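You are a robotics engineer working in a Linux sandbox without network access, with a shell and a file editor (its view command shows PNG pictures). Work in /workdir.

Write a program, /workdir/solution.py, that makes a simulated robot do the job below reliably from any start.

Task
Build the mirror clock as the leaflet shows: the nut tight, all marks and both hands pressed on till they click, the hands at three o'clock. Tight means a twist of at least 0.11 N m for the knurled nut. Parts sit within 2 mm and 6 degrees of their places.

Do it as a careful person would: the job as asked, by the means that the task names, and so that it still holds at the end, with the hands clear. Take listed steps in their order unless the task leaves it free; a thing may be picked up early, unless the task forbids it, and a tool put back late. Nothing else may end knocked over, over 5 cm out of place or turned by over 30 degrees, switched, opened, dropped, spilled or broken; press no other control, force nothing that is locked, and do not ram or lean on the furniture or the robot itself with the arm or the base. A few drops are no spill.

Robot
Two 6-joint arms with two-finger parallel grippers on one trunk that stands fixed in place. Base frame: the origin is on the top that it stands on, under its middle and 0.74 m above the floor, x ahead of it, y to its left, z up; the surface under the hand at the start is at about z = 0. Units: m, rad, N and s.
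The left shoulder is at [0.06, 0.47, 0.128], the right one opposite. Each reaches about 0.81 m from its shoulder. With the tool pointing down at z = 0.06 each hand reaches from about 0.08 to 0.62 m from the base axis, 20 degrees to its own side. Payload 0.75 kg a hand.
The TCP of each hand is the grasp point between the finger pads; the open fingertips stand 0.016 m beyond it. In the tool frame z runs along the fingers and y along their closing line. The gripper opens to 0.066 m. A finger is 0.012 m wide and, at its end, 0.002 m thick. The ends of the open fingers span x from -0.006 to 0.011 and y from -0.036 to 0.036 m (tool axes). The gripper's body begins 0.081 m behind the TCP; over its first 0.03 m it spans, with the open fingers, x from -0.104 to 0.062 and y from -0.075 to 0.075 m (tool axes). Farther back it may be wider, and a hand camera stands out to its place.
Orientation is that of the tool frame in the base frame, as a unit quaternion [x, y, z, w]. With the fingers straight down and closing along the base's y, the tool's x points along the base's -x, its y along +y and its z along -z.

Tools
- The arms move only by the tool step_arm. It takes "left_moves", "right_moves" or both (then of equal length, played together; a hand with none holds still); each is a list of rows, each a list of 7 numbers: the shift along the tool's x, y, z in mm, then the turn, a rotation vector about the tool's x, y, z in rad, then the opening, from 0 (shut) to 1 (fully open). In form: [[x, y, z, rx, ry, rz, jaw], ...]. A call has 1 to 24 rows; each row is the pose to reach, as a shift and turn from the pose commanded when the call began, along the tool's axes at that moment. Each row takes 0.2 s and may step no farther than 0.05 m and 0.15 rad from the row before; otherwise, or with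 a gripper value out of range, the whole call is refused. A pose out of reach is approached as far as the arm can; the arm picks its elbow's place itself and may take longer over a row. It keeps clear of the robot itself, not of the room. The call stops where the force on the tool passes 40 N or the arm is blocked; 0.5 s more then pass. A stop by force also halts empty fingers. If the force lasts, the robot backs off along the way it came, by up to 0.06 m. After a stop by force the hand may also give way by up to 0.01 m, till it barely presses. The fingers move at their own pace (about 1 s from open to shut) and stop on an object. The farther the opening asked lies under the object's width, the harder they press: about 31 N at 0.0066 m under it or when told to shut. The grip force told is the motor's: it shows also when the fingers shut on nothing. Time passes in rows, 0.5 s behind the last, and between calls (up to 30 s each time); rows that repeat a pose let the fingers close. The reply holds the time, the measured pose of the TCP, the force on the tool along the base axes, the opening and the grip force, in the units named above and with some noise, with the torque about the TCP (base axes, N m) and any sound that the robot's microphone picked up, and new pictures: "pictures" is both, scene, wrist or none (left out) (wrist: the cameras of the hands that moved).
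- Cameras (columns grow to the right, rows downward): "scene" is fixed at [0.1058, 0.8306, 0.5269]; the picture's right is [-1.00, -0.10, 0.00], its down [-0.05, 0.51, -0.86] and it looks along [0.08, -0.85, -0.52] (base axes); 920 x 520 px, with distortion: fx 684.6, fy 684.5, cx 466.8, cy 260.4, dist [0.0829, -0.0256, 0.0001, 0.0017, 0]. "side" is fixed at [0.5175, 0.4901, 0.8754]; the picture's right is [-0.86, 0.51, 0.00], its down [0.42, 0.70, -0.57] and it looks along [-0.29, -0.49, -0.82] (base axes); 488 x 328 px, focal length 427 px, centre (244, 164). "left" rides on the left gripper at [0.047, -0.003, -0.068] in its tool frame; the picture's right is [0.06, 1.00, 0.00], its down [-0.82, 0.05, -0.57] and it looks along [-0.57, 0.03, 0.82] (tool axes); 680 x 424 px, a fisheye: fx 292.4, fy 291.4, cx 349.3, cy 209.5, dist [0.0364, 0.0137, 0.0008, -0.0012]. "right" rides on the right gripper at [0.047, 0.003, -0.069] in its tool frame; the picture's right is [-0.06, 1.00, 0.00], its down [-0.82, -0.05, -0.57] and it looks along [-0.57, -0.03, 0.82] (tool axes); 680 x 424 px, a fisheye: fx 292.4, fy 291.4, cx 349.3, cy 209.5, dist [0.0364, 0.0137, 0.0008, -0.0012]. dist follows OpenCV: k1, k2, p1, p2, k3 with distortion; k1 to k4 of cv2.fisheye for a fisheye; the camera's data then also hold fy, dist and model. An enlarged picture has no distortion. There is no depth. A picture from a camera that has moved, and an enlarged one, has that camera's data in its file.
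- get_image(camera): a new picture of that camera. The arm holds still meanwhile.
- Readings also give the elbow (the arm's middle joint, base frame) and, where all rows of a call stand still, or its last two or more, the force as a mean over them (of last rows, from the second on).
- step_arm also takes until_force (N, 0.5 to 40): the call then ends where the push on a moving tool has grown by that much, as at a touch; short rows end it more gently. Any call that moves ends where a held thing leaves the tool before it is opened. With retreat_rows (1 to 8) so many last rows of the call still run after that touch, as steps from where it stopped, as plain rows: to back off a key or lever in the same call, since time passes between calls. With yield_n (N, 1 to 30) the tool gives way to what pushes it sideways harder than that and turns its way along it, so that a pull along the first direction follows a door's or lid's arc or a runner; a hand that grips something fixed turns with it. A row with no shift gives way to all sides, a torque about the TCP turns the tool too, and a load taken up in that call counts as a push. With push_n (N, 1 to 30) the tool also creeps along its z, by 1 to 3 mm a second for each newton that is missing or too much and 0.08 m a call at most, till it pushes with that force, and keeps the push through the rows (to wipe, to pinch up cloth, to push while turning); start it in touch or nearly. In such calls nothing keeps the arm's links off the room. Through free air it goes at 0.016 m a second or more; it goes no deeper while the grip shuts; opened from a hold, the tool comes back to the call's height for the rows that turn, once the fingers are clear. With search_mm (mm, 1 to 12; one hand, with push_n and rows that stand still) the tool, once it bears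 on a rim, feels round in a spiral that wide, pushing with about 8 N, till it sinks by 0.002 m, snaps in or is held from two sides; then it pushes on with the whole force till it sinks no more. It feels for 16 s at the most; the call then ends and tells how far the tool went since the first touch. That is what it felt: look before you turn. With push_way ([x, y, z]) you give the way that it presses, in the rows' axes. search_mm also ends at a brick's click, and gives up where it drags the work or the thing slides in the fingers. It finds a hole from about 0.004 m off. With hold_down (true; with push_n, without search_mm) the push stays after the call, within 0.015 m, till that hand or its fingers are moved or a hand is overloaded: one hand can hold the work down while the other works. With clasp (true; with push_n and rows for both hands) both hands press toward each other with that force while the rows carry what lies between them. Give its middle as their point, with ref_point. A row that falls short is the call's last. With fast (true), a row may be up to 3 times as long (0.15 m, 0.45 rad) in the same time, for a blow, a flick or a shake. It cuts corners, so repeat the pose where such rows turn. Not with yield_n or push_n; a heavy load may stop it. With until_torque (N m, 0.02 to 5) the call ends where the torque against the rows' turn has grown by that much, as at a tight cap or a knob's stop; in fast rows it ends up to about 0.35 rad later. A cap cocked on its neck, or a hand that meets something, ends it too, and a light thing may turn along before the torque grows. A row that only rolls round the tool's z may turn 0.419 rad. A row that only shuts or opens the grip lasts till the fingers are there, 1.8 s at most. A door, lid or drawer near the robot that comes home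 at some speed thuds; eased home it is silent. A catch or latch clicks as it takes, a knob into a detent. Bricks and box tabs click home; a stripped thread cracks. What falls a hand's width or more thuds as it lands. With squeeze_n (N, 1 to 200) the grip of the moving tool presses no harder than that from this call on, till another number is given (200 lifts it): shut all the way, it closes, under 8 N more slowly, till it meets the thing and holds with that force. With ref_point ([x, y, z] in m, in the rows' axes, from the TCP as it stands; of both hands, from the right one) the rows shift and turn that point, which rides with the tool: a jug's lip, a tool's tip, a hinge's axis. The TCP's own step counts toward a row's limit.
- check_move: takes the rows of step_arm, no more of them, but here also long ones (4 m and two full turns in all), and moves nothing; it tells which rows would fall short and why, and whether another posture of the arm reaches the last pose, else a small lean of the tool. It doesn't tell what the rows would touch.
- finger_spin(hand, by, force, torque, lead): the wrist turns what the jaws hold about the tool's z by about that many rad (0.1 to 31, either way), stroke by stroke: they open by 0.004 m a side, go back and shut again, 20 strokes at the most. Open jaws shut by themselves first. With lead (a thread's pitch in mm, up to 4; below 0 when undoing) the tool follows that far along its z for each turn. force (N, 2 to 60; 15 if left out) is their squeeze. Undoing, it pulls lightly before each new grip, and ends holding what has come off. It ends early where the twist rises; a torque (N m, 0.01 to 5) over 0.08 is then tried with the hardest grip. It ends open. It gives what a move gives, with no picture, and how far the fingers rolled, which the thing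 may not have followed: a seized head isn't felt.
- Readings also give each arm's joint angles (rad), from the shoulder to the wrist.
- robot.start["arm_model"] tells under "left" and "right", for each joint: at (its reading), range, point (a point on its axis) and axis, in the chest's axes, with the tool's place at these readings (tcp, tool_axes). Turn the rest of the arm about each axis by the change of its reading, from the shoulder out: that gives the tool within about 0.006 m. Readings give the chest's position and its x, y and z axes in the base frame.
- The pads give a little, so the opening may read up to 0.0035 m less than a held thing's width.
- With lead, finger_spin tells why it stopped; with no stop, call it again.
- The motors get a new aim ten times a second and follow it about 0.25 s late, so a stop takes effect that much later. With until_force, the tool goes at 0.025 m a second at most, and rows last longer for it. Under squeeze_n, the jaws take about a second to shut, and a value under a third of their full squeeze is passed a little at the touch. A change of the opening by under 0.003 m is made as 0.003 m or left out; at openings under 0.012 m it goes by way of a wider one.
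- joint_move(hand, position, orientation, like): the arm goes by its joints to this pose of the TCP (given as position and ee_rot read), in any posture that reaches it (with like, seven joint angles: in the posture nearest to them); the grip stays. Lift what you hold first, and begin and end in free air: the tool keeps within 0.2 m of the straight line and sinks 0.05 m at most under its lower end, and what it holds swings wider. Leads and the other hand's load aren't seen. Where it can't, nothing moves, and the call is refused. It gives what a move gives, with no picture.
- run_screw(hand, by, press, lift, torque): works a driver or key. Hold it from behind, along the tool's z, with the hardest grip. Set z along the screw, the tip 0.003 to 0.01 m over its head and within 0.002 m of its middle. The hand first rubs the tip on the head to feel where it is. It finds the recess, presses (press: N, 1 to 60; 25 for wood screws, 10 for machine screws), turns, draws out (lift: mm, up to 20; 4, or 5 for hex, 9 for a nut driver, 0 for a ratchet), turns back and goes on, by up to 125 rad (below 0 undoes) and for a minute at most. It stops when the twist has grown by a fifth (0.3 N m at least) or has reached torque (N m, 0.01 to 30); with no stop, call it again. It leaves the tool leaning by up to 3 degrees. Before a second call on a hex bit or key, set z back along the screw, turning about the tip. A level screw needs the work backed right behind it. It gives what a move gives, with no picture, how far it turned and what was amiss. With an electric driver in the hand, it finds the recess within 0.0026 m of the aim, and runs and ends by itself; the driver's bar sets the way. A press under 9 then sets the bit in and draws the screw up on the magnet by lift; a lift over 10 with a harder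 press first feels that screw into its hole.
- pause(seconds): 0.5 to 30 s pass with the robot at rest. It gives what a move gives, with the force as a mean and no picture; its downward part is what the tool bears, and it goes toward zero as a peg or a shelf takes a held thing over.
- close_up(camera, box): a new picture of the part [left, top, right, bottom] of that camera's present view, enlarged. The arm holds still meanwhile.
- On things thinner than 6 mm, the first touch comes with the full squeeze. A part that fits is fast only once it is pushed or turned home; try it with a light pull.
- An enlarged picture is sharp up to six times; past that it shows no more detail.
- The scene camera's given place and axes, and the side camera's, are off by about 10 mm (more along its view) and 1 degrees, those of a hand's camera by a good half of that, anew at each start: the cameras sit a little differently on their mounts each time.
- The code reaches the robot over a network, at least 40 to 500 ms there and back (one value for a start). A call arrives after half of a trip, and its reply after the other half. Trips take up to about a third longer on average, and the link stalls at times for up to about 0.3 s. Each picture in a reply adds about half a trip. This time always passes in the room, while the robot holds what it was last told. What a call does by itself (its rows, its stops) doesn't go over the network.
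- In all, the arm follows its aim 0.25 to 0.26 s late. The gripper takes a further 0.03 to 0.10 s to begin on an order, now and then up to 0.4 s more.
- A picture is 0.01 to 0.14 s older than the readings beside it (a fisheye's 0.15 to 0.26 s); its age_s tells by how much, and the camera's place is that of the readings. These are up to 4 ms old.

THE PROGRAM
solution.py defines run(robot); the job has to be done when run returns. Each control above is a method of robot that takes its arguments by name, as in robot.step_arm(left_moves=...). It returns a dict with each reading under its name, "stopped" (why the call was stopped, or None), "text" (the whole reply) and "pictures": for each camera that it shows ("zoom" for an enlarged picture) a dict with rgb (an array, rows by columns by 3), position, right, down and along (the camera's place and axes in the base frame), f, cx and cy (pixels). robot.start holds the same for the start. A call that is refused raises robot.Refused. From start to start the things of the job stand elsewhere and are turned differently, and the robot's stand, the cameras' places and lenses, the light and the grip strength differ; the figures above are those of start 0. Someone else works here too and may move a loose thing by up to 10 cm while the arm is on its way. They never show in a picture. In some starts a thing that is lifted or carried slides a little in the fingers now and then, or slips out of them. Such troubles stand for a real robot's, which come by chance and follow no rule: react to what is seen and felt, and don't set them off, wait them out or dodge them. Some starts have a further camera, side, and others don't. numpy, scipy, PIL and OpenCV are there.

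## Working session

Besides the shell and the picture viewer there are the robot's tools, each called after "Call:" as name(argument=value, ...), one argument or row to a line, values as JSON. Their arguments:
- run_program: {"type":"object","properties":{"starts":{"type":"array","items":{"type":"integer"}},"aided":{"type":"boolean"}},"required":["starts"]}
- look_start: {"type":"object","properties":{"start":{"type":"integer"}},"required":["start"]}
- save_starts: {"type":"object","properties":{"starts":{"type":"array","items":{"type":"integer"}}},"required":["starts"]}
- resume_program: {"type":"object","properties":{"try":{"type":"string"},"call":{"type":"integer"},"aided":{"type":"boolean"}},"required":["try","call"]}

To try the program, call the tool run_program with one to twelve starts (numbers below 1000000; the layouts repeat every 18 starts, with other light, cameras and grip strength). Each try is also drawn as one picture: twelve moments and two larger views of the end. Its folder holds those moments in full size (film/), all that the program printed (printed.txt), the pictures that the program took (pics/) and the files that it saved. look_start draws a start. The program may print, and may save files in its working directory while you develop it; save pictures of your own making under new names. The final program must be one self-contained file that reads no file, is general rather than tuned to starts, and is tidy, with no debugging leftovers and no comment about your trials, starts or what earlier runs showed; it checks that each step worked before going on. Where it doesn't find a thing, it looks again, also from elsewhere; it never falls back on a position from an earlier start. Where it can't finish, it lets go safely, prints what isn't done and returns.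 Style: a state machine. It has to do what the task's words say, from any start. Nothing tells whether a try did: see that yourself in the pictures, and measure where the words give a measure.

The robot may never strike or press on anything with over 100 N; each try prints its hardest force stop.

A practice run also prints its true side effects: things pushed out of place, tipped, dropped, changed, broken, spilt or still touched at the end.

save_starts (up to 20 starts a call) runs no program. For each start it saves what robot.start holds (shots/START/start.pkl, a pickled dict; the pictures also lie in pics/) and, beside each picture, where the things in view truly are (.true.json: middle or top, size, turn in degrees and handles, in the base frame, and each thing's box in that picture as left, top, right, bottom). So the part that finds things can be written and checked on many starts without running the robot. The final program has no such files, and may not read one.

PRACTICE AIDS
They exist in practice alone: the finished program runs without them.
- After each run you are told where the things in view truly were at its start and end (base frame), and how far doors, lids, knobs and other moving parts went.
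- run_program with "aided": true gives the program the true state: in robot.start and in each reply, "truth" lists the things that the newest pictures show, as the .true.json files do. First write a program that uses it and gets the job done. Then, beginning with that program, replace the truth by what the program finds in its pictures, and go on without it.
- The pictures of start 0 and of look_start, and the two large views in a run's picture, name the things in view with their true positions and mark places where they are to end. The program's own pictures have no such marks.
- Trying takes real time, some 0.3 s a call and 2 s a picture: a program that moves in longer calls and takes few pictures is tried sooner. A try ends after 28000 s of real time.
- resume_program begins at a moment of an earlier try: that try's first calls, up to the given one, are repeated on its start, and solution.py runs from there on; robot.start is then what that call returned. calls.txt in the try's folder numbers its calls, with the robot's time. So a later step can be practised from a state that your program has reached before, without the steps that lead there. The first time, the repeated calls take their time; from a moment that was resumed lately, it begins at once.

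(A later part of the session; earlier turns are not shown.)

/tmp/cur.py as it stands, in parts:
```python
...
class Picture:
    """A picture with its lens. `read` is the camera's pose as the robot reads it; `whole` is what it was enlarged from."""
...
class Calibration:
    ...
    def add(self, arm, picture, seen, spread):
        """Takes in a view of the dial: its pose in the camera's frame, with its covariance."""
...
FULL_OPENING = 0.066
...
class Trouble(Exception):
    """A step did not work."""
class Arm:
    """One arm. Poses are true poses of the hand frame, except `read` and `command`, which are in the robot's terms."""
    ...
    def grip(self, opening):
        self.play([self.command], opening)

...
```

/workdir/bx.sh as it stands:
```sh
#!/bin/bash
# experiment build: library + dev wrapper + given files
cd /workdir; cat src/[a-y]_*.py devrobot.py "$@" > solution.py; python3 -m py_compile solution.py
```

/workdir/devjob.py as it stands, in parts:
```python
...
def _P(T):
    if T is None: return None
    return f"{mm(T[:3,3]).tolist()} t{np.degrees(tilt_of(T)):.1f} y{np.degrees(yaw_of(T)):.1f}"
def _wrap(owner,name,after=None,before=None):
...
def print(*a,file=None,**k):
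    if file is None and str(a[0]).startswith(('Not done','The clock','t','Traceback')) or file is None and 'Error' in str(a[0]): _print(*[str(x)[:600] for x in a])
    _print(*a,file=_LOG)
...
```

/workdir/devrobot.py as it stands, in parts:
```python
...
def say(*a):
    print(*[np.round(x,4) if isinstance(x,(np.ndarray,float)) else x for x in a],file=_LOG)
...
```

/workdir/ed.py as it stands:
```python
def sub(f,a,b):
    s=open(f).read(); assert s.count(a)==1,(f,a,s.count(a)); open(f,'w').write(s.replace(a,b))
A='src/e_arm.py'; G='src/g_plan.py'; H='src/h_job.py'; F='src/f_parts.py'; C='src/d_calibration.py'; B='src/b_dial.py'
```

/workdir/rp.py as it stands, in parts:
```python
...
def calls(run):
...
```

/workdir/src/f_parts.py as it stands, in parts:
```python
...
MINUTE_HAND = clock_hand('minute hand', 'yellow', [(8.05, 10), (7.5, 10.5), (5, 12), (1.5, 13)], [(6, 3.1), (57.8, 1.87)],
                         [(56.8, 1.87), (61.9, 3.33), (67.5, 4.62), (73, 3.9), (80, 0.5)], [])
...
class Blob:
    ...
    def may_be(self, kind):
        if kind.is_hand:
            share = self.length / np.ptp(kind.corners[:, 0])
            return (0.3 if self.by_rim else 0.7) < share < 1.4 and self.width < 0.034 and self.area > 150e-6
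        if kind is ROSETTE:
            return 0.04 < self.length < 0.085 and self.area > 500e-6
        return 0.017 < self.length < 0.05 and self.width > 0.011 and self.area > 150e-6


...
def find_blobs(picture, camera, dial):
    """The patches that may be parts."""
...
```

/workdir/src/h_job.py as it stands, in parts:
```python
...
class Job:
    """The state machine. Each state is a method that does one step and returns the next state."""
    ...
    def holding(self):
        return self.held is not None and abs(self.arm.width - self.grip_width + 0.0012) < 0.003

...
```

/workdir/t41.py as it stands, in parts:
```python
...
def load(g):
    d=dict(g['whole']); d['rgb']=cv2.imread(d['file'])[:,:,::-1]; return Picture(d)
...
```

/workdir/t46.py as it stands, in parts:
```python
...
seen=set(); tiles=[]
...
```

View /workdir/m.png

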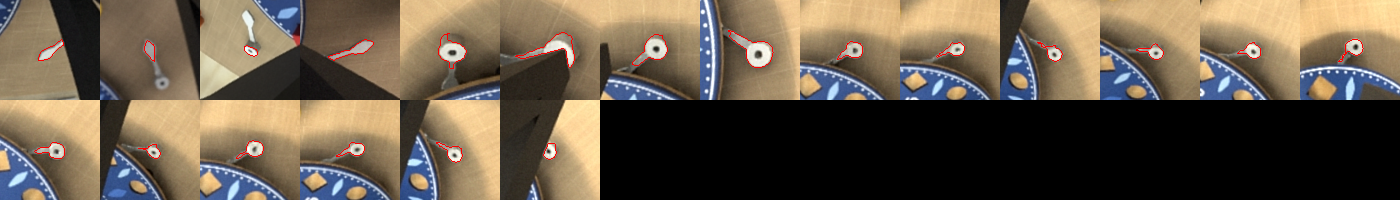

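```bash
cd /workdir && python3 - <<'E'
from ed import *
sub(F,'''            share = self.length / np.ptp(kind.corners[:, 0])
            return (0.3 if self.by_rim else 0.7) < share < 1.4 and self.width < 0.034 and self.area > 150e-6
''','''            least = 0.3 if self.by_rim and self.area < 0.7 * self.length * self.width else 0.7
            return least < self.length / np.ptp(kind.corners[:, 0]) < 1.4 and self.width < 0.034 and self.area > 150e-6
''')
E
python3 t46.py | grep white | wc -l
cat > t48.py <<'E'
import pickle,json,cv2,numpy as np,glob,sys
g={}; exec(compile(''.join(open(f).read() for f in sorted(glob.glob('src/[a-y]_*.py'))),'s','exec'),g); globals().update(g)
def pic(v,whole=None):
    d=json.load(open(v['file'][:-4]+'.json')); d['rgb']=cv2.imread(v['file'])[:,:,::-1]; return Picture(d,whole)
tiles=[]
for f in sorted(glob.glob('my/views_023*.pkl')):
    V=pickle.load(open(f,'rb')); seen=set(); n=0; out=[]
    for v in V:
        if v['zoom'] or v['file'] in seen or v['dial'] is None or v.get('held') is not None: continue
        seen.add(v['file']); p=pic(v); n+=1
        for b in find_blobs(p,v['cam'],v['dial']):
            if MINUTE_HAND in b.kinds and b.length<0.0616 and b.uncut and b.distance<.48 and b.place[0]-v['dial'][0,3]<.205:
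                out.append(np.round(b.place[:2]*1000).astype(int).tolist())
                x,y=b.contour.mean(0).astype(int); x=np.clip(x,50,629); y=np.clip(y,50,373)
                a=p.rgb[:,:,::-1].copy(); cv2.polylines(a,[b.contour.astype(np.int32)],True,(0,0,255),1)
                tiles.append(a[y-50:y+50,x-50:x+50])
    print(f,n,len(out),out[:8])
tiles=tiles[:140]
while len(tiles)%14: tiles.append(tiles[0]*0)
cv2.imwrite('m.png',np.vstack([np.hstack(tiles[i:i+14]) for i in range(0,len(tiles),14)]))
E
python3 t48.py
```

```text
7
my/views_023_start48.pkl 51 1 [[288, -195]]
my/views_023_start49.pkl 56 0 []
my/views_023_start50.pkl 57 5 [[252, 235], [266, 240], [262, 250], [260, 253], [149, 207]]
my/views_023_start51.pkl 55 0 []
my/views_023_start52.pkl 61 2 [[216, 169], [233, 166]]
my/views_023_start53.pkl 63 2 [[220, 180], [226, 199]]
my/views_023_start54.pkl 64 0 []
my/views_023_start55.pkl 64 2 [[301, -171], [322, -205]]
my/views_023_start56.pkl 60 3 [[203, 141], [411, -173], [205, 136]]
my/views_023_start57.pkl 57 0 []
my/views_023_start58.pkl 61 3 [[278, 116], [412, -259], [283, 120]]
my/views_023_start59.pkl 59 0 []
```

View /workdir/m.png

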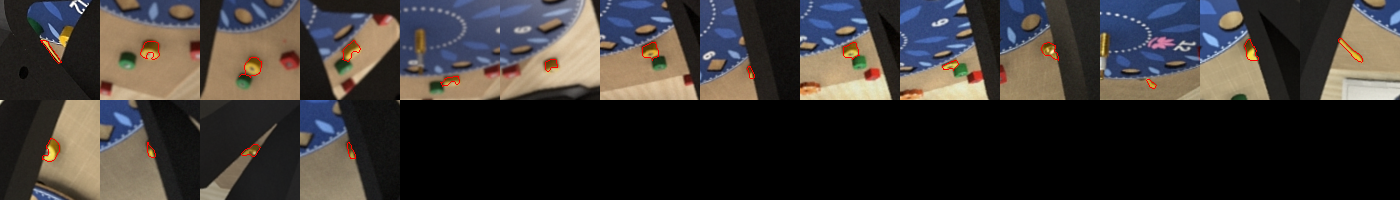

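```bash
cd /workdir && python3 - <<'E'
import pickle
c=pickle.load(open('runs/026_start55/calls.pkl','rb')); print(c[2]['left_position'],c[2]['right_position'])
for s in range(48,60):
    c=pickle.load(open(f'runs/023_start{s}/calls.pkl','rb')); print(s,c[2]['left_position'],int(round(c[2]['left_position'][0]*1e4))%2)
E
```

```text
[0.3092, 0.1709, 0.2327] [0.3427, -0.0793, 0.2315]
48 [0.3184, 0.154, 0.2565] 0
49 [0.3355, 0.1095, 0.2318] 1
50 [0.3063, 0.1762, 0.2333] 1
51 [0.2677, 0.1109, 0.2885] 1
52 [0.3309, 0.1239, 0.2604] 1
53 [0.3088, 0.1717, 0.2326] 0
54 [0.3287, 0.1305, 0.2758] 1
55 [0.3092, 0.1709, 0.2327] 0
56 [0.3282, 0.1292, 0.2321] 0
57 [0.3293, 0.1269, 0.2324] 1
58 [0.3333, 0.1173, 0.232] 1
59 [0.3222, 0.2675, 0.2914] 0
```

```bash
cd /workdir && cat > o_x.py <<'E'
ONLY=None
LIMIT=800
_init=Job.__init__
def _init2(s,robot):
    _init(s,robot)
    k=int(round(robot.start['left_position'][0]*1e4))
    s.rng=np.random.RandomState(k); s.drops=Counter()
    if k==3092 or k%2:
        s.todo=[x for x in s.todo if x.kind.is_hand]
        s.quota=0 if k==3092 else 2
    else:
        s.todo=[x for x in s.todo if x.name in('red mark at 3','green mark at 8','rosette','nut')]
        s.quota=1
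Job.__init__=_init2
_carry=Job.carry
def carry(s):
    if s.drops[s.seat.name]<s.quota and s.holding():
        s.drops[s.seat.name]+=1
        s.arm.drop=s.rng.uniform(0,1)
    try: return _carry(s)
    finally: s.arm.drop=None
Job.carry=carry
_play=Arm.play; _moves=Arm.moves
def moves(a,commands,opening):
    m=_moves(a,commands,opening)
    if getattr(a,'open_from',None) is not None:
        for r in m[a.side+'_moves'][a.open_from:]: r[6]=float(min((a.width+0.008)/FULL_OPENING,1))
    return m
def play(a,commands,opening=None,**o):
    if getattr(a,'drop',None) is not None and len(commands)>4:
        k=int(a.drop*(len(commands)-4)); a.drop=None
        if k>12: _play(a,commands[:k-12],opening,**o); commands=commands[k-12:]; k=12
        a.open_from=k
        try: _play(a,commands[:k+5],opening,**o)
        finally: a.open_from=None
        a.grip(0)
        say('DROPPED at',_P(a.hand))
        raise Trouble('dropped on purpose')
    return _play(a,commands,opening,**o)
Arm.moves=moves; Arm.play=play
def screw(s):
    return s.tick_off
Job.screw=screw
def _tr(s):
    t=s.robot.truth
    if not t: return ''
    t=t['things'] if isinstance(t,dict) else t
    return 'TRUE '+' | '.join(str({k:v for k,v in x.items() if k!='box'}) for x in t if s.seat.kind.name.split()[0] in x['name'])[:700]
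_wrap(Job,'look_round',after=lambda r,s,*a:_tr(s))
_wrap(Job,'draw_out',after=lambda r,s:'drawn '+_P(s.arm.hand))
E
./bx.sh devjob.py o_x.py
```

```text
(no output)
```

Call:
run_program(
  starts=[48,49,50,51,52,53,54,55,56,57,58,59],
  aided=true,
)

```text
start 48: the program ran to its end; ended at 376 s after 281 calls; force stops 0; side effects: none; picture: runs/027_start48/film.png
truly, at the start (base frame, m): centre rosette middle [0.289, 0.242, 0.013], turned -156.0 degrees; yellow round mark middle [0.197, -0.231, 0.016], turned -20.0 degrees; green round mark middle [0.204, -0.302, 0.016], turned 37.0 degrees; red diamond mark middle [0.22, -0.182, 0.016], turned -39.0 degrees; green round mark middle [0.135, -0.162, 0.016], turned -161.0 degrees; yellow round mark middle [0.127, -0.332, 0.016], turned -167.0 degrees; red diamond mark middle [0.078, -0.273, 0.016], turned -139.0 degrees; yellow round mark middle [0.172, 0.162, 0.016], turned 29.0 degrees; green round mark middle [0.17, 0.22, 0.016], turned 46.0 degrees; red diamond mark middle [0.17, 0.28, 0.016], turned 63.0 degrees; green round mark middle [0.15, 0.329, 0.016], turned 48.0 degrees; yellow round mark middle [0.091, 0.235, 0.016], turned -153.0 degrees; red diamond mark middle [0.104, 0.169, 0.016], turned -18.0 degrees; knurled nut middle [0.245, -0.347, 0.013], turned -174.0 degrees; hour hand middle [0.292, 0.159, 0.013], turned 175.0 degrees; minute hand middle [0.294, -0.207, 0.015], turned 41.0 degrees
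truly, at the end (base frame, m): centre rosette middle [0.207, -0.012, 0.041], turned 163.0 degrees; yellow round mark middle [0.197, -0.231, 0.016], turned -20.0 degrees; green round mark middle [0.158, 0.071, 0.039], turned 66.0 degrees; red diamond mark middle [0.208, -0.11, 0.039], turned -89.0 degrees; green round mark middle [0.135, -0.162, 0.016], turned -161.0 degrees; yellow round mark middle [0.127, -0.332, 0.016], turned -167.0 degrees; red diamond mark middle [0.016, -0.209, 0.01], turned 115.0 degrees; yellow round mark middle [0.172, 0.162, 0.016], turned 29.0 degrees; green round mark middle [0.17, 0.22, 0.016], turned 46.0 degrees; red diamond mark middle [0.17, 0.28, 0.016], turned 63.0 degrees; green round mark middle [0.15, 0.329, 0.016], turned 48.0 degrees; yellow round mark middle [0.091, 0.235, 0.016], turned -153.0 degrees; red diamond mark middle [0.104, 0.169, 0.016], turned -18.0 degrees; knurled nut middle [0.207, -0.012, 0.055], turned -136.0 degrees; hour hand middle [0.292, 0.159, 0.013], turned 175.0 degrees; minute hand middle [0.294, -0.207, 0.015], turned 41.0 degrees
The clock is built.
t376 calls 281 pics 64

start 49: the program ran to its end; ended at 483 s after 284 calls; force stops 0; side effects: none; picture: runs/027_start49/film.png
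truly, at the start (base frame, m): centre rosette middle [0.421, 0.207, 0.013], turned 165.0 degrees; yellow round mark middle [0.271, -0.256, 0.016], turned -11.0 degrees; green round mark middle [0.283, -0.323, 0.016], turned -78.0 degrees; red diamond mark middle [0.341, -0.215, 0.016], turned 94.0 degrees; green round mark middle [0.218, -0.23, 0.016], turned -22.0 degrees; yellow round mark middle [0.232, -0.317, 0.016], turned -38.0 degrees; red diamond mark middle [0.167, -0.277, 0.013], turned 5.0 degrees; yellow round mark middle [0.272, 0.112, 0.016], turned 29.0 degrees; green round mark middle [0.252, 0.182, 0.016], turned -79.0 degrees; red diamond mark middle [0.275, 0.262, 0.016], turned 175.0 degrees; green round mark middle [0.211, 0.216, 0.016], turned -8.0 degrees; yellow round mark middle [0.086, 0.149, 0.008], turned -173.0 degrees; red diamond mark middle [0.158, 0.054, 0.008], turned -105.0 degrees; knurled nut middle [0.348, -0.293, 0.013], turned 54.0 degrees; hour hand middle [0.41, 0.12, 0.013], turned -42.0 degrees; minute hand middle [0.396, -0.285, 0.015], turned -170.0 degrees
truly, at the end (base frame, m): centre rosette middle [0.421, 0.207, 0.013], turned 165.0 degrees; yellow round mark middle [0.271, -0.256, 0.016], turned -11.0 degrees; green round mark middle [0.283, -0.323, 0.016], turned -78.0 degrees; red diamond mark middle [0.341, -0.215, 0.016], turned 94.0 degrees; green round mark middle [0.218, -0.23, 0.016], turned -22.0 degrees; yellow round mark middle [0.232, -0.317, 0.016], turned -38.0 degrees; red diamond mark middle [0.167, -0.277, 0.013], turned 5.0 degrees; yellow round mark middle [0.272, 0.112, 0.016], turned 29.0 degrees; green round mark middle [0.252, 0.182, 0.016], turned -79.0 degrees; red diamond mark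 middle [0.275, 0.262, 0.016], turned 175.0 degrees; green round mark middle [0.211, 0.216, 0.016], turned -8.0 degrees; yellow round mark middle [0.086, 0.149, 0.008], turned -173.0 degrees; red diamond mark middle [0.158, 0.054, 0.008], turned -105.0 degrees; knurled nut middle [0.348, -0.293, 0.013], turned 54.0 degrees; hour hand middle [0.307, -0.086, 0.062], turned -90.0 degrees; minute hand middle [0.343, -0.063, 0.073], turned -92.0 degrees
The clock is built.
t483 calls 284 pics 74

start 50: the program ran to its end; ended at 421 s after 271 calls; force stops 0; side effects: none; picture: runs/027_start50/film.png
truly, at the start (base frame, m): centre rosette middle [0.437, 0.287, 0.013], turned -27.0 degrees; yellow round mark middle [0.272, -0.192, 0.016], turned -73.0 degrees; green round mark middle [0.269, -0.279, 0.016], turned 116.0 degrees; red diamond mark middle [0.32, -0.132, 0.016], turned -39.0 degrees; green round mark middle [0.224, -0.118, 0.016], turned -105.0 degrees; yellow round mark middle [0.162, -0.266, 0.011], turned 90.0 degrees; red diamond mark middle [0.215, -0.19, 0.016], turned 12.0 degrees; yellow round mark middle [0.254, 0.227, 0.016], turned 161.0 degrees; green round mark middle [0.27, 0.27, 0.016], turned 46.0 degrees; red diamond mark middle [0.274, 0.379, 0.016], turned -125.0 degrees; green round mark middle [0.203, 0.444, 0.008], turned 9.0 degrees; yellow round mark middle [0.136, 0.219, 0.008], turned 27.0 degrees; red diamond mark middle [0.203, 0.199, 0.016], turned -100.0 degrees; knurled nut middle [0.355, -0.271, 0.013], turned 104.0 degrees; hour hand middle [0.358, 0.241, 0.013], turned 70.0 degrees; minute hand middle [0.422, -0.137, 0.015], turned 48.0 degrees
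truly, at the end (base frame, m): centre rosette middle [0.437, 0.287, 0.013], turned -27.0 degrees; yellow round mark middle [0.272, -0.192, 0.016], turned -73.0 degrees; green round mark middle [0.269, -0.279, 0.016], turned 116.0 degrees; red diamond mark middle [0.32, -0.132, 0.016], turned -39.0 degrees; green round mark middle [0.224, -0.118, 0.016], turned -105.0 degrees; yellow round mark middle [0.162, -0.266, 0.011], turned 90.0 degrees; red diamond mark middle [0.215, -0.19, 0.016], turned 12.0 degrees; yellow round mark middle [0.254, 0.227, 0.016], turned 161.0 degrees; green round mark middle [0.27, 0.27, 0.016], turned 46.0 degrees; red diamond mark middle [0.274, 0.379, 0.016], turned -125.0 degrees; green round mark middle [0.203, 0.444, 0.008], turned 9.0 degrees; yellow round mark middle [0.136, 0.219, 0.008], turned 27.0 degrees; red diamond mark middle [0.203, 0.199, 0.016], turned -100.0 degrees; knurled nut middle [0.355, -0.271, 0.013], turned 104.0 degrees; hour hand middle [0.308, 0.016, 0.062], turned -90.0 degrees; minute hand middle [0.344, 0.041, 0.073], turned -89.0 degrees
The clock is built.
t421 calls 271 pics 72

start 51: the program ran to its end; ended at 801 s after 541 calls; force stops 3, the hardest at 52 N; side effects: none; picture: runs/027_start51/film.png
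truly, at the start (base frame, m): centre rosette middle [0.405, 0.161, 0.013], turned -23.0 degrees; yellow round mark middle [0.21, -0.271, 0.016], turned -169.0 degrees; green round mark middle [0.217, -0.317, 0.016], turned -165.0 degrees; red diamond mark middle [0.27, -0.182, 0.016], turned -39.0 degrees; green round mark middle [0.134, -0.19, 0.016], turned -116.0 degrees; yellow round mark middle [0.168, -0.3, 0.016], turned -5.0 degrees; red diamond mark middle [0.165, -0.24, 0.016], turned 12.0 degrees; yellow round mark middle [0.222, 0.162, 0.016], turned 29.0 degrees; green round mark middle [0.198, 0.208, 0.016], turned 4.0 degrees; red diamond mark middle [0.22, 0.28, 0.016], turned 63.0 degrees; green round mark middle [0.17, 0.317, 0.016], turned -91.0 degrees; yellow round mark middle [0.009, 0.163, 0.008], turned -157.0 degrees; red diamond mark middle [0.165, 0.16, 0.016], turned 114.0 degrees; knurled nut middle [0.275, -0.264, 0.013], turned -49.0 degrees; hour hand middle [0.308, 0.19, 0.013], turned 70.0 degrees; minute hand middle [0.346, -0.235, 0.015], turned -170.0 degrees
truly, at the end (base frame, m): centre rosette middle [0.405, 0.161, 0.013], turned -23.0 degrees; yellow round mark middle [0.21, -0.271, 0.016], turned -169.0 degrees; green round mark middle [0.217, -0.317, 0.016], turned -165.0 degrees; red diamond mark middle [0.27, -0.182, 0.016], turned -39.0 degrees; green round mark middle [0.134, -0.19, 0.016], turned -116.0 degrees; yellow round mark middle [0.168, -0.3, 0.016], turned -5.0 degrees; red diamond mark middle [0.165, -0.24, 0.016], turned 12.0 degrees; yellow round mark middle [0.222, 0.162, 0.016], turned 29.0 degrees; green round mark middle [0.198, 0.208, 0.016], turned 4.0 degrees; red diamond mark middle [0.22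, 0.28, 0.016], turned 63.0 degrees; green round mark middle [0.17, 0.317, 0.016], turned -91.0 degrees; yellow round mark middle [0.009, 0.163, 0.008], turned -157.0 degrees; red diamond mark middle [0.165, 0.16, 0.016], turned 114.0 degrees; knurled nut middle [0.275, -0.264, 0.013], turned -49.0 degrees; hour hand middle [0.258, -0.033, 0.062], turned -89.0 degrees; minute hand middle [0.337, -0.118, 0.043], turned -128.0 degrees

start 52: the program ran to its end; ended at 318 s after 225 calls; force stops 0; side effects: none; picture: runs/027_start52/film.png
truly, at the start (base frame, m): centre rosette middle [0.399, 0.217, 0.013], turned 97.0 degrees; yellow round mark middle [0.22, -0.204, 0.016], turned 18.0 degrees; green round mark middle [0.192, -0.306, 0.016], turned -130.0 degrees; red diamond mark middle [0.286, -0.177, 0.016], turned 71.0 degrees; green round mark middle [0.163, -0.164, 0.016], turned 7.0 degrees; yellow round mark middle [0.145, -0.291, 0.016], turned 123.0 degrees; red diamond mark middle [0.132, -0.215, 0.016], turned 40.0 degrees; yellow round mark middle [0.222, 0.162, 0.016], turned 29.0 degrees; green round mark middle [0.22, 0.22, 0.016], turned 46.0 degrees; red diamond mark middle [0.185, 0.351, 0.01], turned 3.0 degrees; green round mark middle [0.054, 0.232, 0.008], turned 148.0 degrees; yellow round mark middle [0.162, 0.222, 0.016], turned 97.0 degrees; red diamond mark middle [0.041, 0.124, 0.008], turned 72.0 degrees; knurled nut middle [0.263, -0.257, 0.013], turned 14.0 degrees; hour hand middle [0.328, 0.198, 0.013], turned 99.0 degrees; minute hand middle [0.346, -0.235, 0.015], turned -170.0 degrees
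truly, at the end (base frame, m): centre rosette middle [0.399, 0.217, 0.013], turned 97.0 degrees; yellow round mark middle [0.22, -0.204, 0.016], turned 18.0 degrees; green round mark middle [0.192, -0.306, 0.016], turned -130.0 degrees; red diamond mark middle [0.286, -0.177, 0.016], turned 71.0 degrees; green round mark middle [0.163, -0.164, 0.016], turned 7.0 degrees; yellow round mark middle [0.145, -0.291, 0.016], turned 123.0 degrees; red diamond mark middle [0.132, -0.215, 0.016], turned 40.0 degrees; yellow round mark middle [0.222, 0.162, 0.016], turned 29.0 degrees; green round mark middle [0.22, 0.22, 0.016], turned 46.0 degrees; red diamond mark middle [0.185, 0.351, 0.01], turned 3.0 degrees; green round mark middle [0.054, 0.232, 0.008], turned 148.0 degrees; yellow round mark middle [0.162, 0.222, 0.016], turned 97.0 degrees; red diamond mark middle [0.041, 0.124, 0.008], turned 72.0 degrees; knurled nut middle [0.263, -0.257, 0.013], turned 14.0 degrees; hour hand middle [0.257, -0.033, 0.062], turned -90.0 degrees; minute hand middle [0.293, -0.01, 0.073], turned -90.0 degrees
The clock is built.
t318 calls 225 pics 60

start 53: the program ran to its end; ended at 424 s after 321 calls; force stops 0; side effects: none; picture: runs/027_start53/film.png
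truly, at the start (base frame, m): centre rosette middle [0.336, 0.301, 0.013], turned -122.0 degrees; yellow round mark middle [0.219, -0.256, 0.016], turned -154.0 degrees; green round mark middle [0.224, -0.347, 0.016], turned 157.0 degrees; red diamond mark middle [0.281, -0.218, 0.016], turned -92.0 degrees; green round mark middle [0.149, -0.159, 0.016], turned 59.0 degrees; yellow round mark middle [0.137, -0.319, 0.016], turned -121.0 degrees; red diamond mark middle [0.145, -0.241, 0.016], turned -176.0 degrees; yellow round mark middle [0.222, 0.162, 0.016], turned 29.0 degrees; green round mark middle [0.22, 0.22, 0.016], turned 46.0 degrees; red diamond mark middle [0.21, 0.29, 0.016], turned 88.0 degrees; green round mark middle [0.165, 0.325, 0.016], turned 94.0 degrees; yellow round mark middle [0.153, 0.212, 0.016], turned 154.0 degrees; red diamond mark middle [0.165, 0.16, 0.016], turned 114.0 degrees; knurled nut middle [0.292, -0.343, 0.013], turned -7.0 degrees; hour hand middle [0.351, 0.195, 0.013], turned 22.0 degrees; minute hand middle [0.346, -0.245, 0.015], turned 138.0 degrees
truly, at the end (base frame, m): centre rosette middle [0.257, -0.011, 0.041], turned 162.0 degrees; yellow round mark middle [0.219, -0.256, 0.016], turned -154.0 degrees; green round mark middle [0.303, -0.15, 0.016], turned -54.0 degrees; red diamond mark middle [0.281, -0.218, 0.016], turned -92.0 degrees; green round mark middle [0.208, 0.073, 0.039], turned 63.0 degrees; yellow round mark middle [0.137, -0.319, 0.016], turned -121.0 degrees; red diamond mark middle [0.258, -0.108, 0.039], turned -179.0 degrees; yellow round mark middle [0.222, 0.162, 0.016], turned 29.0 degrees; green round mark middle [0.22, 0.22, 0.016], turned 46.0 degrees; red diamond mark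 middle [0.21, 0.29, 0.016], turned 88.0 degrees; green round mark middle [0.165, 0.325, 0.016], turned 94.0 degrees; yellow round mark middle [0.153, 0.212, 0.016], turned 154.0 degrees; red diamond mark middle [0.165, 0.16, 0.016], turned 114.0 degrees; knurled nut middle [0.257, -0.011, 0.055], turned 21.0 degrees; hour hand middle [0.351, 0.195, 0.013], turned 22.0 degrees; minute hand middle [0.346, -0.245, 0.015], turned 138.0 degrees
The clock is built.
t424 calls 321 pics 76

start 54: the program ran to its end; ended at 685 s after 442 calls; force stops 0; side effects: none; picture: runs/027_start54/film.png
truly, at the start (base frame, m): centre rosette middle [0.378, 0.243, 0.013], turned -49.0 degrees; yellow round mark middle [0.259, -0.241, 0.016], turned -152.0 degrees; green round mark middle [0.287, -0.365, 0.011], turned -179.0 degrees; red diamond mark middle [0.32, -0.182, 0.016], turned -39.0 degrees; green round mark middle [0.157, -0.162, 0.011], turned -91.0 degrees; yellow round mark middle [0.165, -0.278, 0.012], turned -74.0 degrees; red diamond mark middle [0.215, -0.24, 0.016], turned 12.0 degrees; yellow round mark middle [0.272, 0.162, 0.016], turned 29.0 degrees; green round mark middle [0.27, 0.22, 0.016], turned 46.0 degrees; red diamond mark middle [0.159, 0.359, 0.008], turned -61.0 degrees; green round mark middle [0.117, 0.213, 0.008], turned 60.0 degrees; yellow round mark middle [0.218, 0.183, 0.016], turned 1.0 degrees; red diamond mark middle [0.115, 0.106, 0.008], turned -130.0 degrees; knurled nut middle [0.374, -0.329, 0.013], turned 102.0 degrees; hour hand middle [0.372, 0.149, 0.013], turned 147.0 degrees; minute hand middle [0.399, -0.249, 0.015], turned 155.0 degrees
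truly, at the end (base frame, m): centre rosette middle [0.378, 0.243, 0.013], turned -49.0 degrees; yellow round mark middle [0.259, -0.241, 0.016], turned -152.0 degrees; green round mark middle [0.287, -0.365, 0.011], turned -179.0 degrees; red diamond mark middle [0.32, -0.182, 0.016], turned -39.0 degrees; green round mark middle [0.157, -0.162, 0.011], turned -91.0 degrees; yellow round mark middle [0.165, -0.278, 0.012], turned -74.0 degrees; red diamond mark middle [0.215, -0.24, 0.016], turned 12.0 degrees; yellow round mark middle [0.272, 0.162, 0.016], turned 29.0 degrees; green round mark middle [0.27, 0.22, 0.016], turned 46.0 degrees; red diamond mark middle [0.159, 0.359, 0.008], turned -61.0 degrees; green round mark middle [0.117, 0.213, 0.008], turned 60.0 degrees; yellow round mark middle [0.218, 0.183, 0.016], turned 1.0 degrees; red diamond mark middle [0.115, 0.106, 0.008], turned -130.0 degrees; knurled nut middle [0.374, -0.329, 0.013], turned 102.0 degrees; hour hand middle [0.308, -0.032, 0.062], turned -88.0 degrees; minute hand middle [0.386, -0.103, 0.043], turned -128.0 degrees
Not done: minute hand
t685 calls 442 pics 170

start 55: the program ran to its end; ended at 252 s after 145 calls; force stops 0; side effects: none; picture: runs/027_start55/film.png
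truly, at the start (base frame, m): centre rosette middle [0.285, 0.342, 0.011], turned 59.0 degrees; yellow round mark middle [0.165, -0.214, 0.016], turned 111.0 degrees; green round mark middle [0.193, -0.264, 0.016], turned -115.0 degrees; red diamond mark middle [0.22, -0.182, 0.016], turned -39.0 degrees; green round mark middle [0.118, -0.18, 0.016], turned -22.0 degrees; yellow round mark middle [0.121, -0.271, 0.016], turned 161.0 degrees; red diamond mark middle [0.11, -0.225, 0.016], turned -14.0 degrees; yellow round mark middle [0.172, 0.162, 0.016], turned 29.0 degrees; green round mark middle [0.17, 0.22, 0.016], turned 46.0 degrees; red diamond mark middle [0.173, 0.297, 0.016], turned -23.0 degrees; green round mark middle [0.067, 0.326, 0.012], turned -46.0 degrees; yellow round mark middle [0.093, 0.249, 0.016], turned 128.0 degrees; red diamond mark middle [0.084, 0.155, 0.016], turned -171.0 degrees; knurled nut middle [0.229, -0.348, 0.013], turned 86.0 degrees; hour hand middle [0.293, 0.155, 0.013], turned -135.0 degrees; minute hand middle [0.308, -0.191, 0.015], turned -147.0 degrees
truly, at the end (base frame, m): centre rosette middle [0.285, 0.342, 0.011], turned 59.0 degrees; yellow round mark middle [0.165, -0.214, 0.016], turned 111.0 degrees; green round mark middle [0.193, -0.264, 0.016], turned -115.0 degrees; red diamond mark middle [0.22, -0.182, 0.016], turned -39.0 degrees; green round mark middle [0.118, -0.18, 0.016], turned -22.0 degrees; yellow round mark middle [0.121, -0.271, 0.016], turned 161.0 degrees; red diamond mark middle [0.11, -0.225, 0.016], turned -14.0 degrees; yellow round mark middle [0.172, 0.162, 0.016], turned 29.0 degrees; green round mark middle [0.17, 0.22, 0.016], turned 46.0 degrees; red diamond mark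 middle [0.173, 0.297, 0.016], turned -23.0 degrees; green round mark middle [0.067, 0.326, 0.012], turned -46.0 degrees; yellow round mark middle [0.093, 0.249, 0.016], turned 128.0 degrees; red diamond mark middle [0.084, 0.155, 0.016], turned -171.0 degrees; knurled nut middle [0.229, -0.348, 0.013], turned 86.0 degrees; hour hand middle [0.208, -0.034, 0.062], turned -90.0 degrees; minute hand middle [0.243, -0.01, 0.073], turned -90.0 degrees
The clock is built.
t252 calls 145 pics 40

start 56: the program ran to its end; ended at 547 s after 360 calls; force stops 0; side effects: none; picture: runs/027_start56/film.png
truly, at the start (base frame, m): centre rosette middle [0.375, 0.244, 0.013], turned -153.0 degrees; yellow round mark middle [0.222, -0.242, 0.016], turned -73.0 degrees; green round mark middle [0.251, -0.309, 0.016], turned -4.0 degrees; red diamond mark middle [0.27, -0.182, 0.016], turned -39.0 degrees; green round mark middle [0.172, -0.161, 0.016], turned -154.0 degrees; yellow round mark middle [0.106, -0.338, 0.011], turned -86.0 degrees; red diamond mark middle [0.165, -0.24, 0.016], turned 12.0 degrees; yellow round mark middle [0.198, 0.143, 0.016], turned 57.0 degrees; green round mark middle [0.24, 0.236, 0.016], turned 86.0 degrees; red diamond mark middle [0.22, 0.28, 0.016], turned 63.0 degrees; green round mark middle [-0.006, 0.322, 0.008], turned 106.0 degrees; yellow round mark middle [0.115, 0.223, 0.012], turned 101.0 degrees; red diamond mark middle [0.037, 0.097, 0.008], turned -117.0 degrees; knurled nut middle [0.318, -0.265, 0.013], turned 115.0 degrees; hour hand middle [0.297, 0.192, 0.013], turned -65.0 degrees; minute hand middle [0.388, -0.183, 0.015], turned -75.0 degrees
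truly, at the end (base frame, m): centre rosette middle [0.258, -0.011, 0.041], turned -162.0 degrees; yellow round mark middle [0.222, -0.242, 0.016], turned -73.0 degrees; green round mark middle [0.276, -0.223, 0.016], turned 12.0 degrees; red diamond mark middle [0.258, -0.109, 0.039], turned -89.0 degrees; green round mark middle [0.209, 0.072, 0.039], turned -81.0 degrees; yellow round mark middle [0.106, -0.338, 0.011], turned -86.0 degrees; red diamond mark middle [0.184, -0.205, 0.016], turned 9.0 degrees; yellow round mark middle [0.198, 0.143, 0.016], turned 57.0 degrees; green round mark middle [0.24, 0.236, 0.016], turned 86.0 degrees; red diamond mark middle [0.22, 0.28, 0.016], turned 63.0 degrees; green round mark middle [-0.006, 0.322, 0.008], turned 106.0 degrees; yellow round mark middle [0.115, 0.223, 0.012], turned 100.0 degrees; red diamond mark middle [0.037, 0.097, 0.008], turned -117.0 degrees; knurled nut middle [0.258, -0.012, 0.055], turned 147.0 degrees; hour hand middle [0.297, 0.192, 0.013], turned -65.0 degrees; minute hand middle [0.388, -0.183, 0.015], turned -75.0 degrees
The clock is built.
t547 calls 360 pics 94

start 57: the program ran to its end; ended at 706 s after 406 calls; force stops 0; side effects: none; picture: runs/027_start57/film.png
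truly, at the start (base frame, m): centre rosette middle [0.306, 0.305, 0.013], turned -141.0 degrees; yellow round mark middle [0.222, -0.242, 0.016], turned -73.0 degrees; green round mark middle [0.238, -0.29, 0.016], turned 42.0 degrees; red diamond mark middle [0.292, -0.2, 0.016], turned 155.0 degrees; green round mark middle [0.145, -0.185, 0.016], turned 174.0 degrees; yellow round mark middle [0.205, -0.36, 0.012], turned 115.0 degrees; red diamond mark middle [0.127, -0.239, 0.016], turned 63.0 degrees; yellow round mark middle [0.222, 0.162, 0.016], turned 29.0 degrees; green round mark middle [0.225, 0.257, 0.016], turned -64.0 degrees; red diamond mark middle [0.223, 0.314, 0.016], turned -40.0 degrees; green round mark middle [0.15, 0.287, 0.016], turned 140.0 degrees; yellow round mark middle [0.024, 0.186, 0.008], turned -64.0 degrees; red diamond mark middle [0.052, 0.108, 0.008], turned 30.0 degrees; knurled nut middle [0.285, -0.28, 0.013], turned -90.0 degrees; hour hand middle [0.299, 0.163, 0.013], turned 106.0 degrees; minute hand middle [0.346, -0.235, 0.015], turned -170.0 degrees
truly, at the end (base frame, m): centre rosette middle [0.306, 0.305, 0.013], turned -141.0 degrees; yellow round mark middle [0.222, -0.242, 0.016], turned -73.0 degrees; green round mark middle [0.238, -0.29, 0.016], turned 42.0 degrees; red diamond mark middle [0.292, -0.2, 0.016], turned 155.0 degrees; green round mark middle [0.145, -0.185, 0.016], turned 174.0 degrees; yellow round mark middle [0.205, -0.36, 0.012], turned 115.0 degrees; red diamond mark middle [0.127, -0.239, 0.016], turned 63.0 degrees; yellow round mark middle [0.222, 0.162, 0.016], turned 29.0 degrees; green round mark middle [0.225, 0.257, 0.016], turned -64.0 degrees; red diamond mark middle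 [0.223, 0.314, 0.016], turned -40.0 degrees; green round mark middle [0.15, 0.287, 0.016], turned 140.0 degrees; yellow round mark middle [0.024, 0.186, 0.008], turned -64.0 degrees; red diamond mark middle [0.052, 0.108, 0.008], turned 30.0 degrees; knurled nut middle [0.285, -0.28, 0.013], turned -90.0 degrees; hour hand middle [0.294, 0.129, 0.01], turned 5.0 degrees; minute hand middle [0.346, -0.235, 0.015], turned -170.0 degrees
Not done: hour hand, minute hand
t706 calls 406 pics 142

start 58: the program ran to its end; ended at 514 s after 362 calls; force stops 0; side effects: none; picture: runs/027_start58/film.png
truly, at the start (base frame, m): centre rosette middle [0.403, 0.262, 0.013], turned 17.0 degrees; yellow round mark middle [0.272, -0.292, 0.016], turned -73.0 degrees; green round mark middle [0.274, -0.352, 0.016], turned -56.0 degrees; red diamond mark middle [0.32, -0.232, 0.016], turned -39.0 degrees; green round mark middle [0.246, -0.235, 0.016], turned -163.0 degrees; yellow round mark middle [0.202, -0.351, 0.016], turned -22.0 degrees; red diamond mark middle [0.154, -0.277, 0.01], turned 100.0 degrees; yellow round mark middle [0.272, 0.112, 0.016], turned 29.0 degrees; green round mark middle [0.262, 0.215, 0.016], turned -163.0 degrees; red diamond mark middle [0.277, 0.288, 0.013], turned 74.0 degrees; green round mark middle [0.185, 0.239, 0.016], turned -43.0 degrees; yellow round mark middle [0.06, 0.162, 0.008], turned 127.0 degrees; red diamond mark middle [0.057, 0.071, 0.008], turned -61.0 degrees; knurled nut middle [0.381, -0.365, 0.013], turned -31.0 degrees; hour hand middle [0.404, 0.152, 0.013], turned 29.0 degrees; minute hand middle [0.415, -0.286, 0.015], turned -164.0 degrees
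truly, at the end (base frame, m): centre rosette middle [0.403, 0.262, 0.013], turned 17.0 degrees; yellow round mark middle [0.272, -0.292, 0.016], turned -73.0 degrees; green round mark middle [0.274, -0.352, 0.016], turned -56.0 degrees; red diamond mark middle [0.32, -0.232, 0.016], turned -39.0 degrees; green round mark middle [0.246, -0.235, 0.016], turned -163.0 degrees; yellow round mark middle [0.202, -0.351, 0.016], turned -22.0 degrees; red diamond mark middle [0.154, -0.277, 0.01], turned 100.0 degrees; yellow round mark middle [0.272, 0.112, 0.016], turned 29.0 degrees; green round mark middle [0.262, 0.215, 0.016], turned -163.0 degrees; red diamond mark middle [0.277, 0.288, 0.013], turned 74.0 degrees; green round mark middle [0.185, 0.239, 0.016], turned -43.0 degrees; yellow round mark middle [0.06, 0.162, 0.008], turned 127.0 degrees; red diamond mark middle [0.057, 0.071, 0.008], turned -61.0 degrees; knurled nut middle [0.381, -0.365, 0.012], turned -31.0 degrees; hour hand middle [0.306, -0.082, 0.062], turned -88.0 degrees; minute hand middle [0.341, -0.059, 0.073], turned -92.0 degrees
The clock is built.
t514 calls 362 pics 98

start 59: the program ran to its end; ended at 465 s after 346 calls; force stops 0; side effects: none; picture: runs/027_start59/film.png
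truly, at the start (base frame, m): centre rosette middle [0.352, 0.383, 0.012], turned -26.0 degrees; yellow round mark middle [0.272, -0.192, 0.016], turned -73.0 degrees; green round mark middle [0.271, -0.244, 0.016], turned -137.0 degrees; red diamond mark middle [0.339, -0.174, 0.016], turned -97.0 degrees; green round mark middle [0.196, -0.13, 0.016], turned 65.0 degrees; yellow round mark middle [0.205, -0.286, 0.016], turned 0.0 degrees; red diamond mark middle [0.215, -0.19, 0.016], turned 12.0 degrees; yellow round mark middle [0.284, 0.189, 0.016], turned -7.0 degrees; green round mark middle [0.29, 0.253, 0.016], turned 34.0 degrees; red diamond mark middle [0.28, 0.334, 0.016], turned -4.0 degrees; green round mark middle [0.165, 0.358, 0.012], turned -150.0 degrees; yellow round mark middle [0.121, 0.293, 0.008], turned -74.0 degrees; red diamond mark middle [0.164, 0.21, 0.011], turned -48.0 degrees; knurled nut middle [0.32, -0.308, 0.009], turned 164.0 degrees; hour hand middle [0.385, 0.239, 0.013], turned 89.0 degrees; minute hand middle [0.415, -0.163, 0.015], turned -161.0 degrees
truly, at the end (base frame, m): centre rosette middle [0.307, 0.039, 0.041], turned 18.0 degrees; yellow round mark middle [0.272, -0.192, 0.016], turned -73.0 degrees; green round mark middle [0.156, -0.12, 0.008], turned -51.0 degrees; red diamond mark middle [0.307, -0.058, 0.039], turned -90.0 degrees; green round mark middle [0.259, 0.123, 0.039], turned 127.0 degrees; yellow round mark middle [0.205, -0.286, 0.016], turned 0.0 degrees; red diamond mark middle [0.229, -0.169, 0.016], turned 11.0 degrees; yellow round mark middle [0.284, 0.189, 0.016], turned -7.0 degrees; green round mark middle [0.29, 0.253, 0.016], turned 34.0 degrees; red diamond mark middle [0.28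, 0.334, 0.016], turned -4.0 degrees; green round mark middle [0.165, 0.358, 0.012], turned -150.0 degrees; yellow round mark middle [0.121, 0.293, 0.008], turned -74.0 degrees; red diamond mark middle [0.164, 0.21, 0.011], turned -48.0 degrees; knurled nut middle [0.307, 0.039, 0.055], turned -123.0 degrees; hour hand middle [0.385, 0.239, 0.013], turned 89.0 degrees; minute hand middle [0.415, -0.163, 0.015], turned -161.0 degrees
The clock is built.
t465 calls 346 pics 90
```

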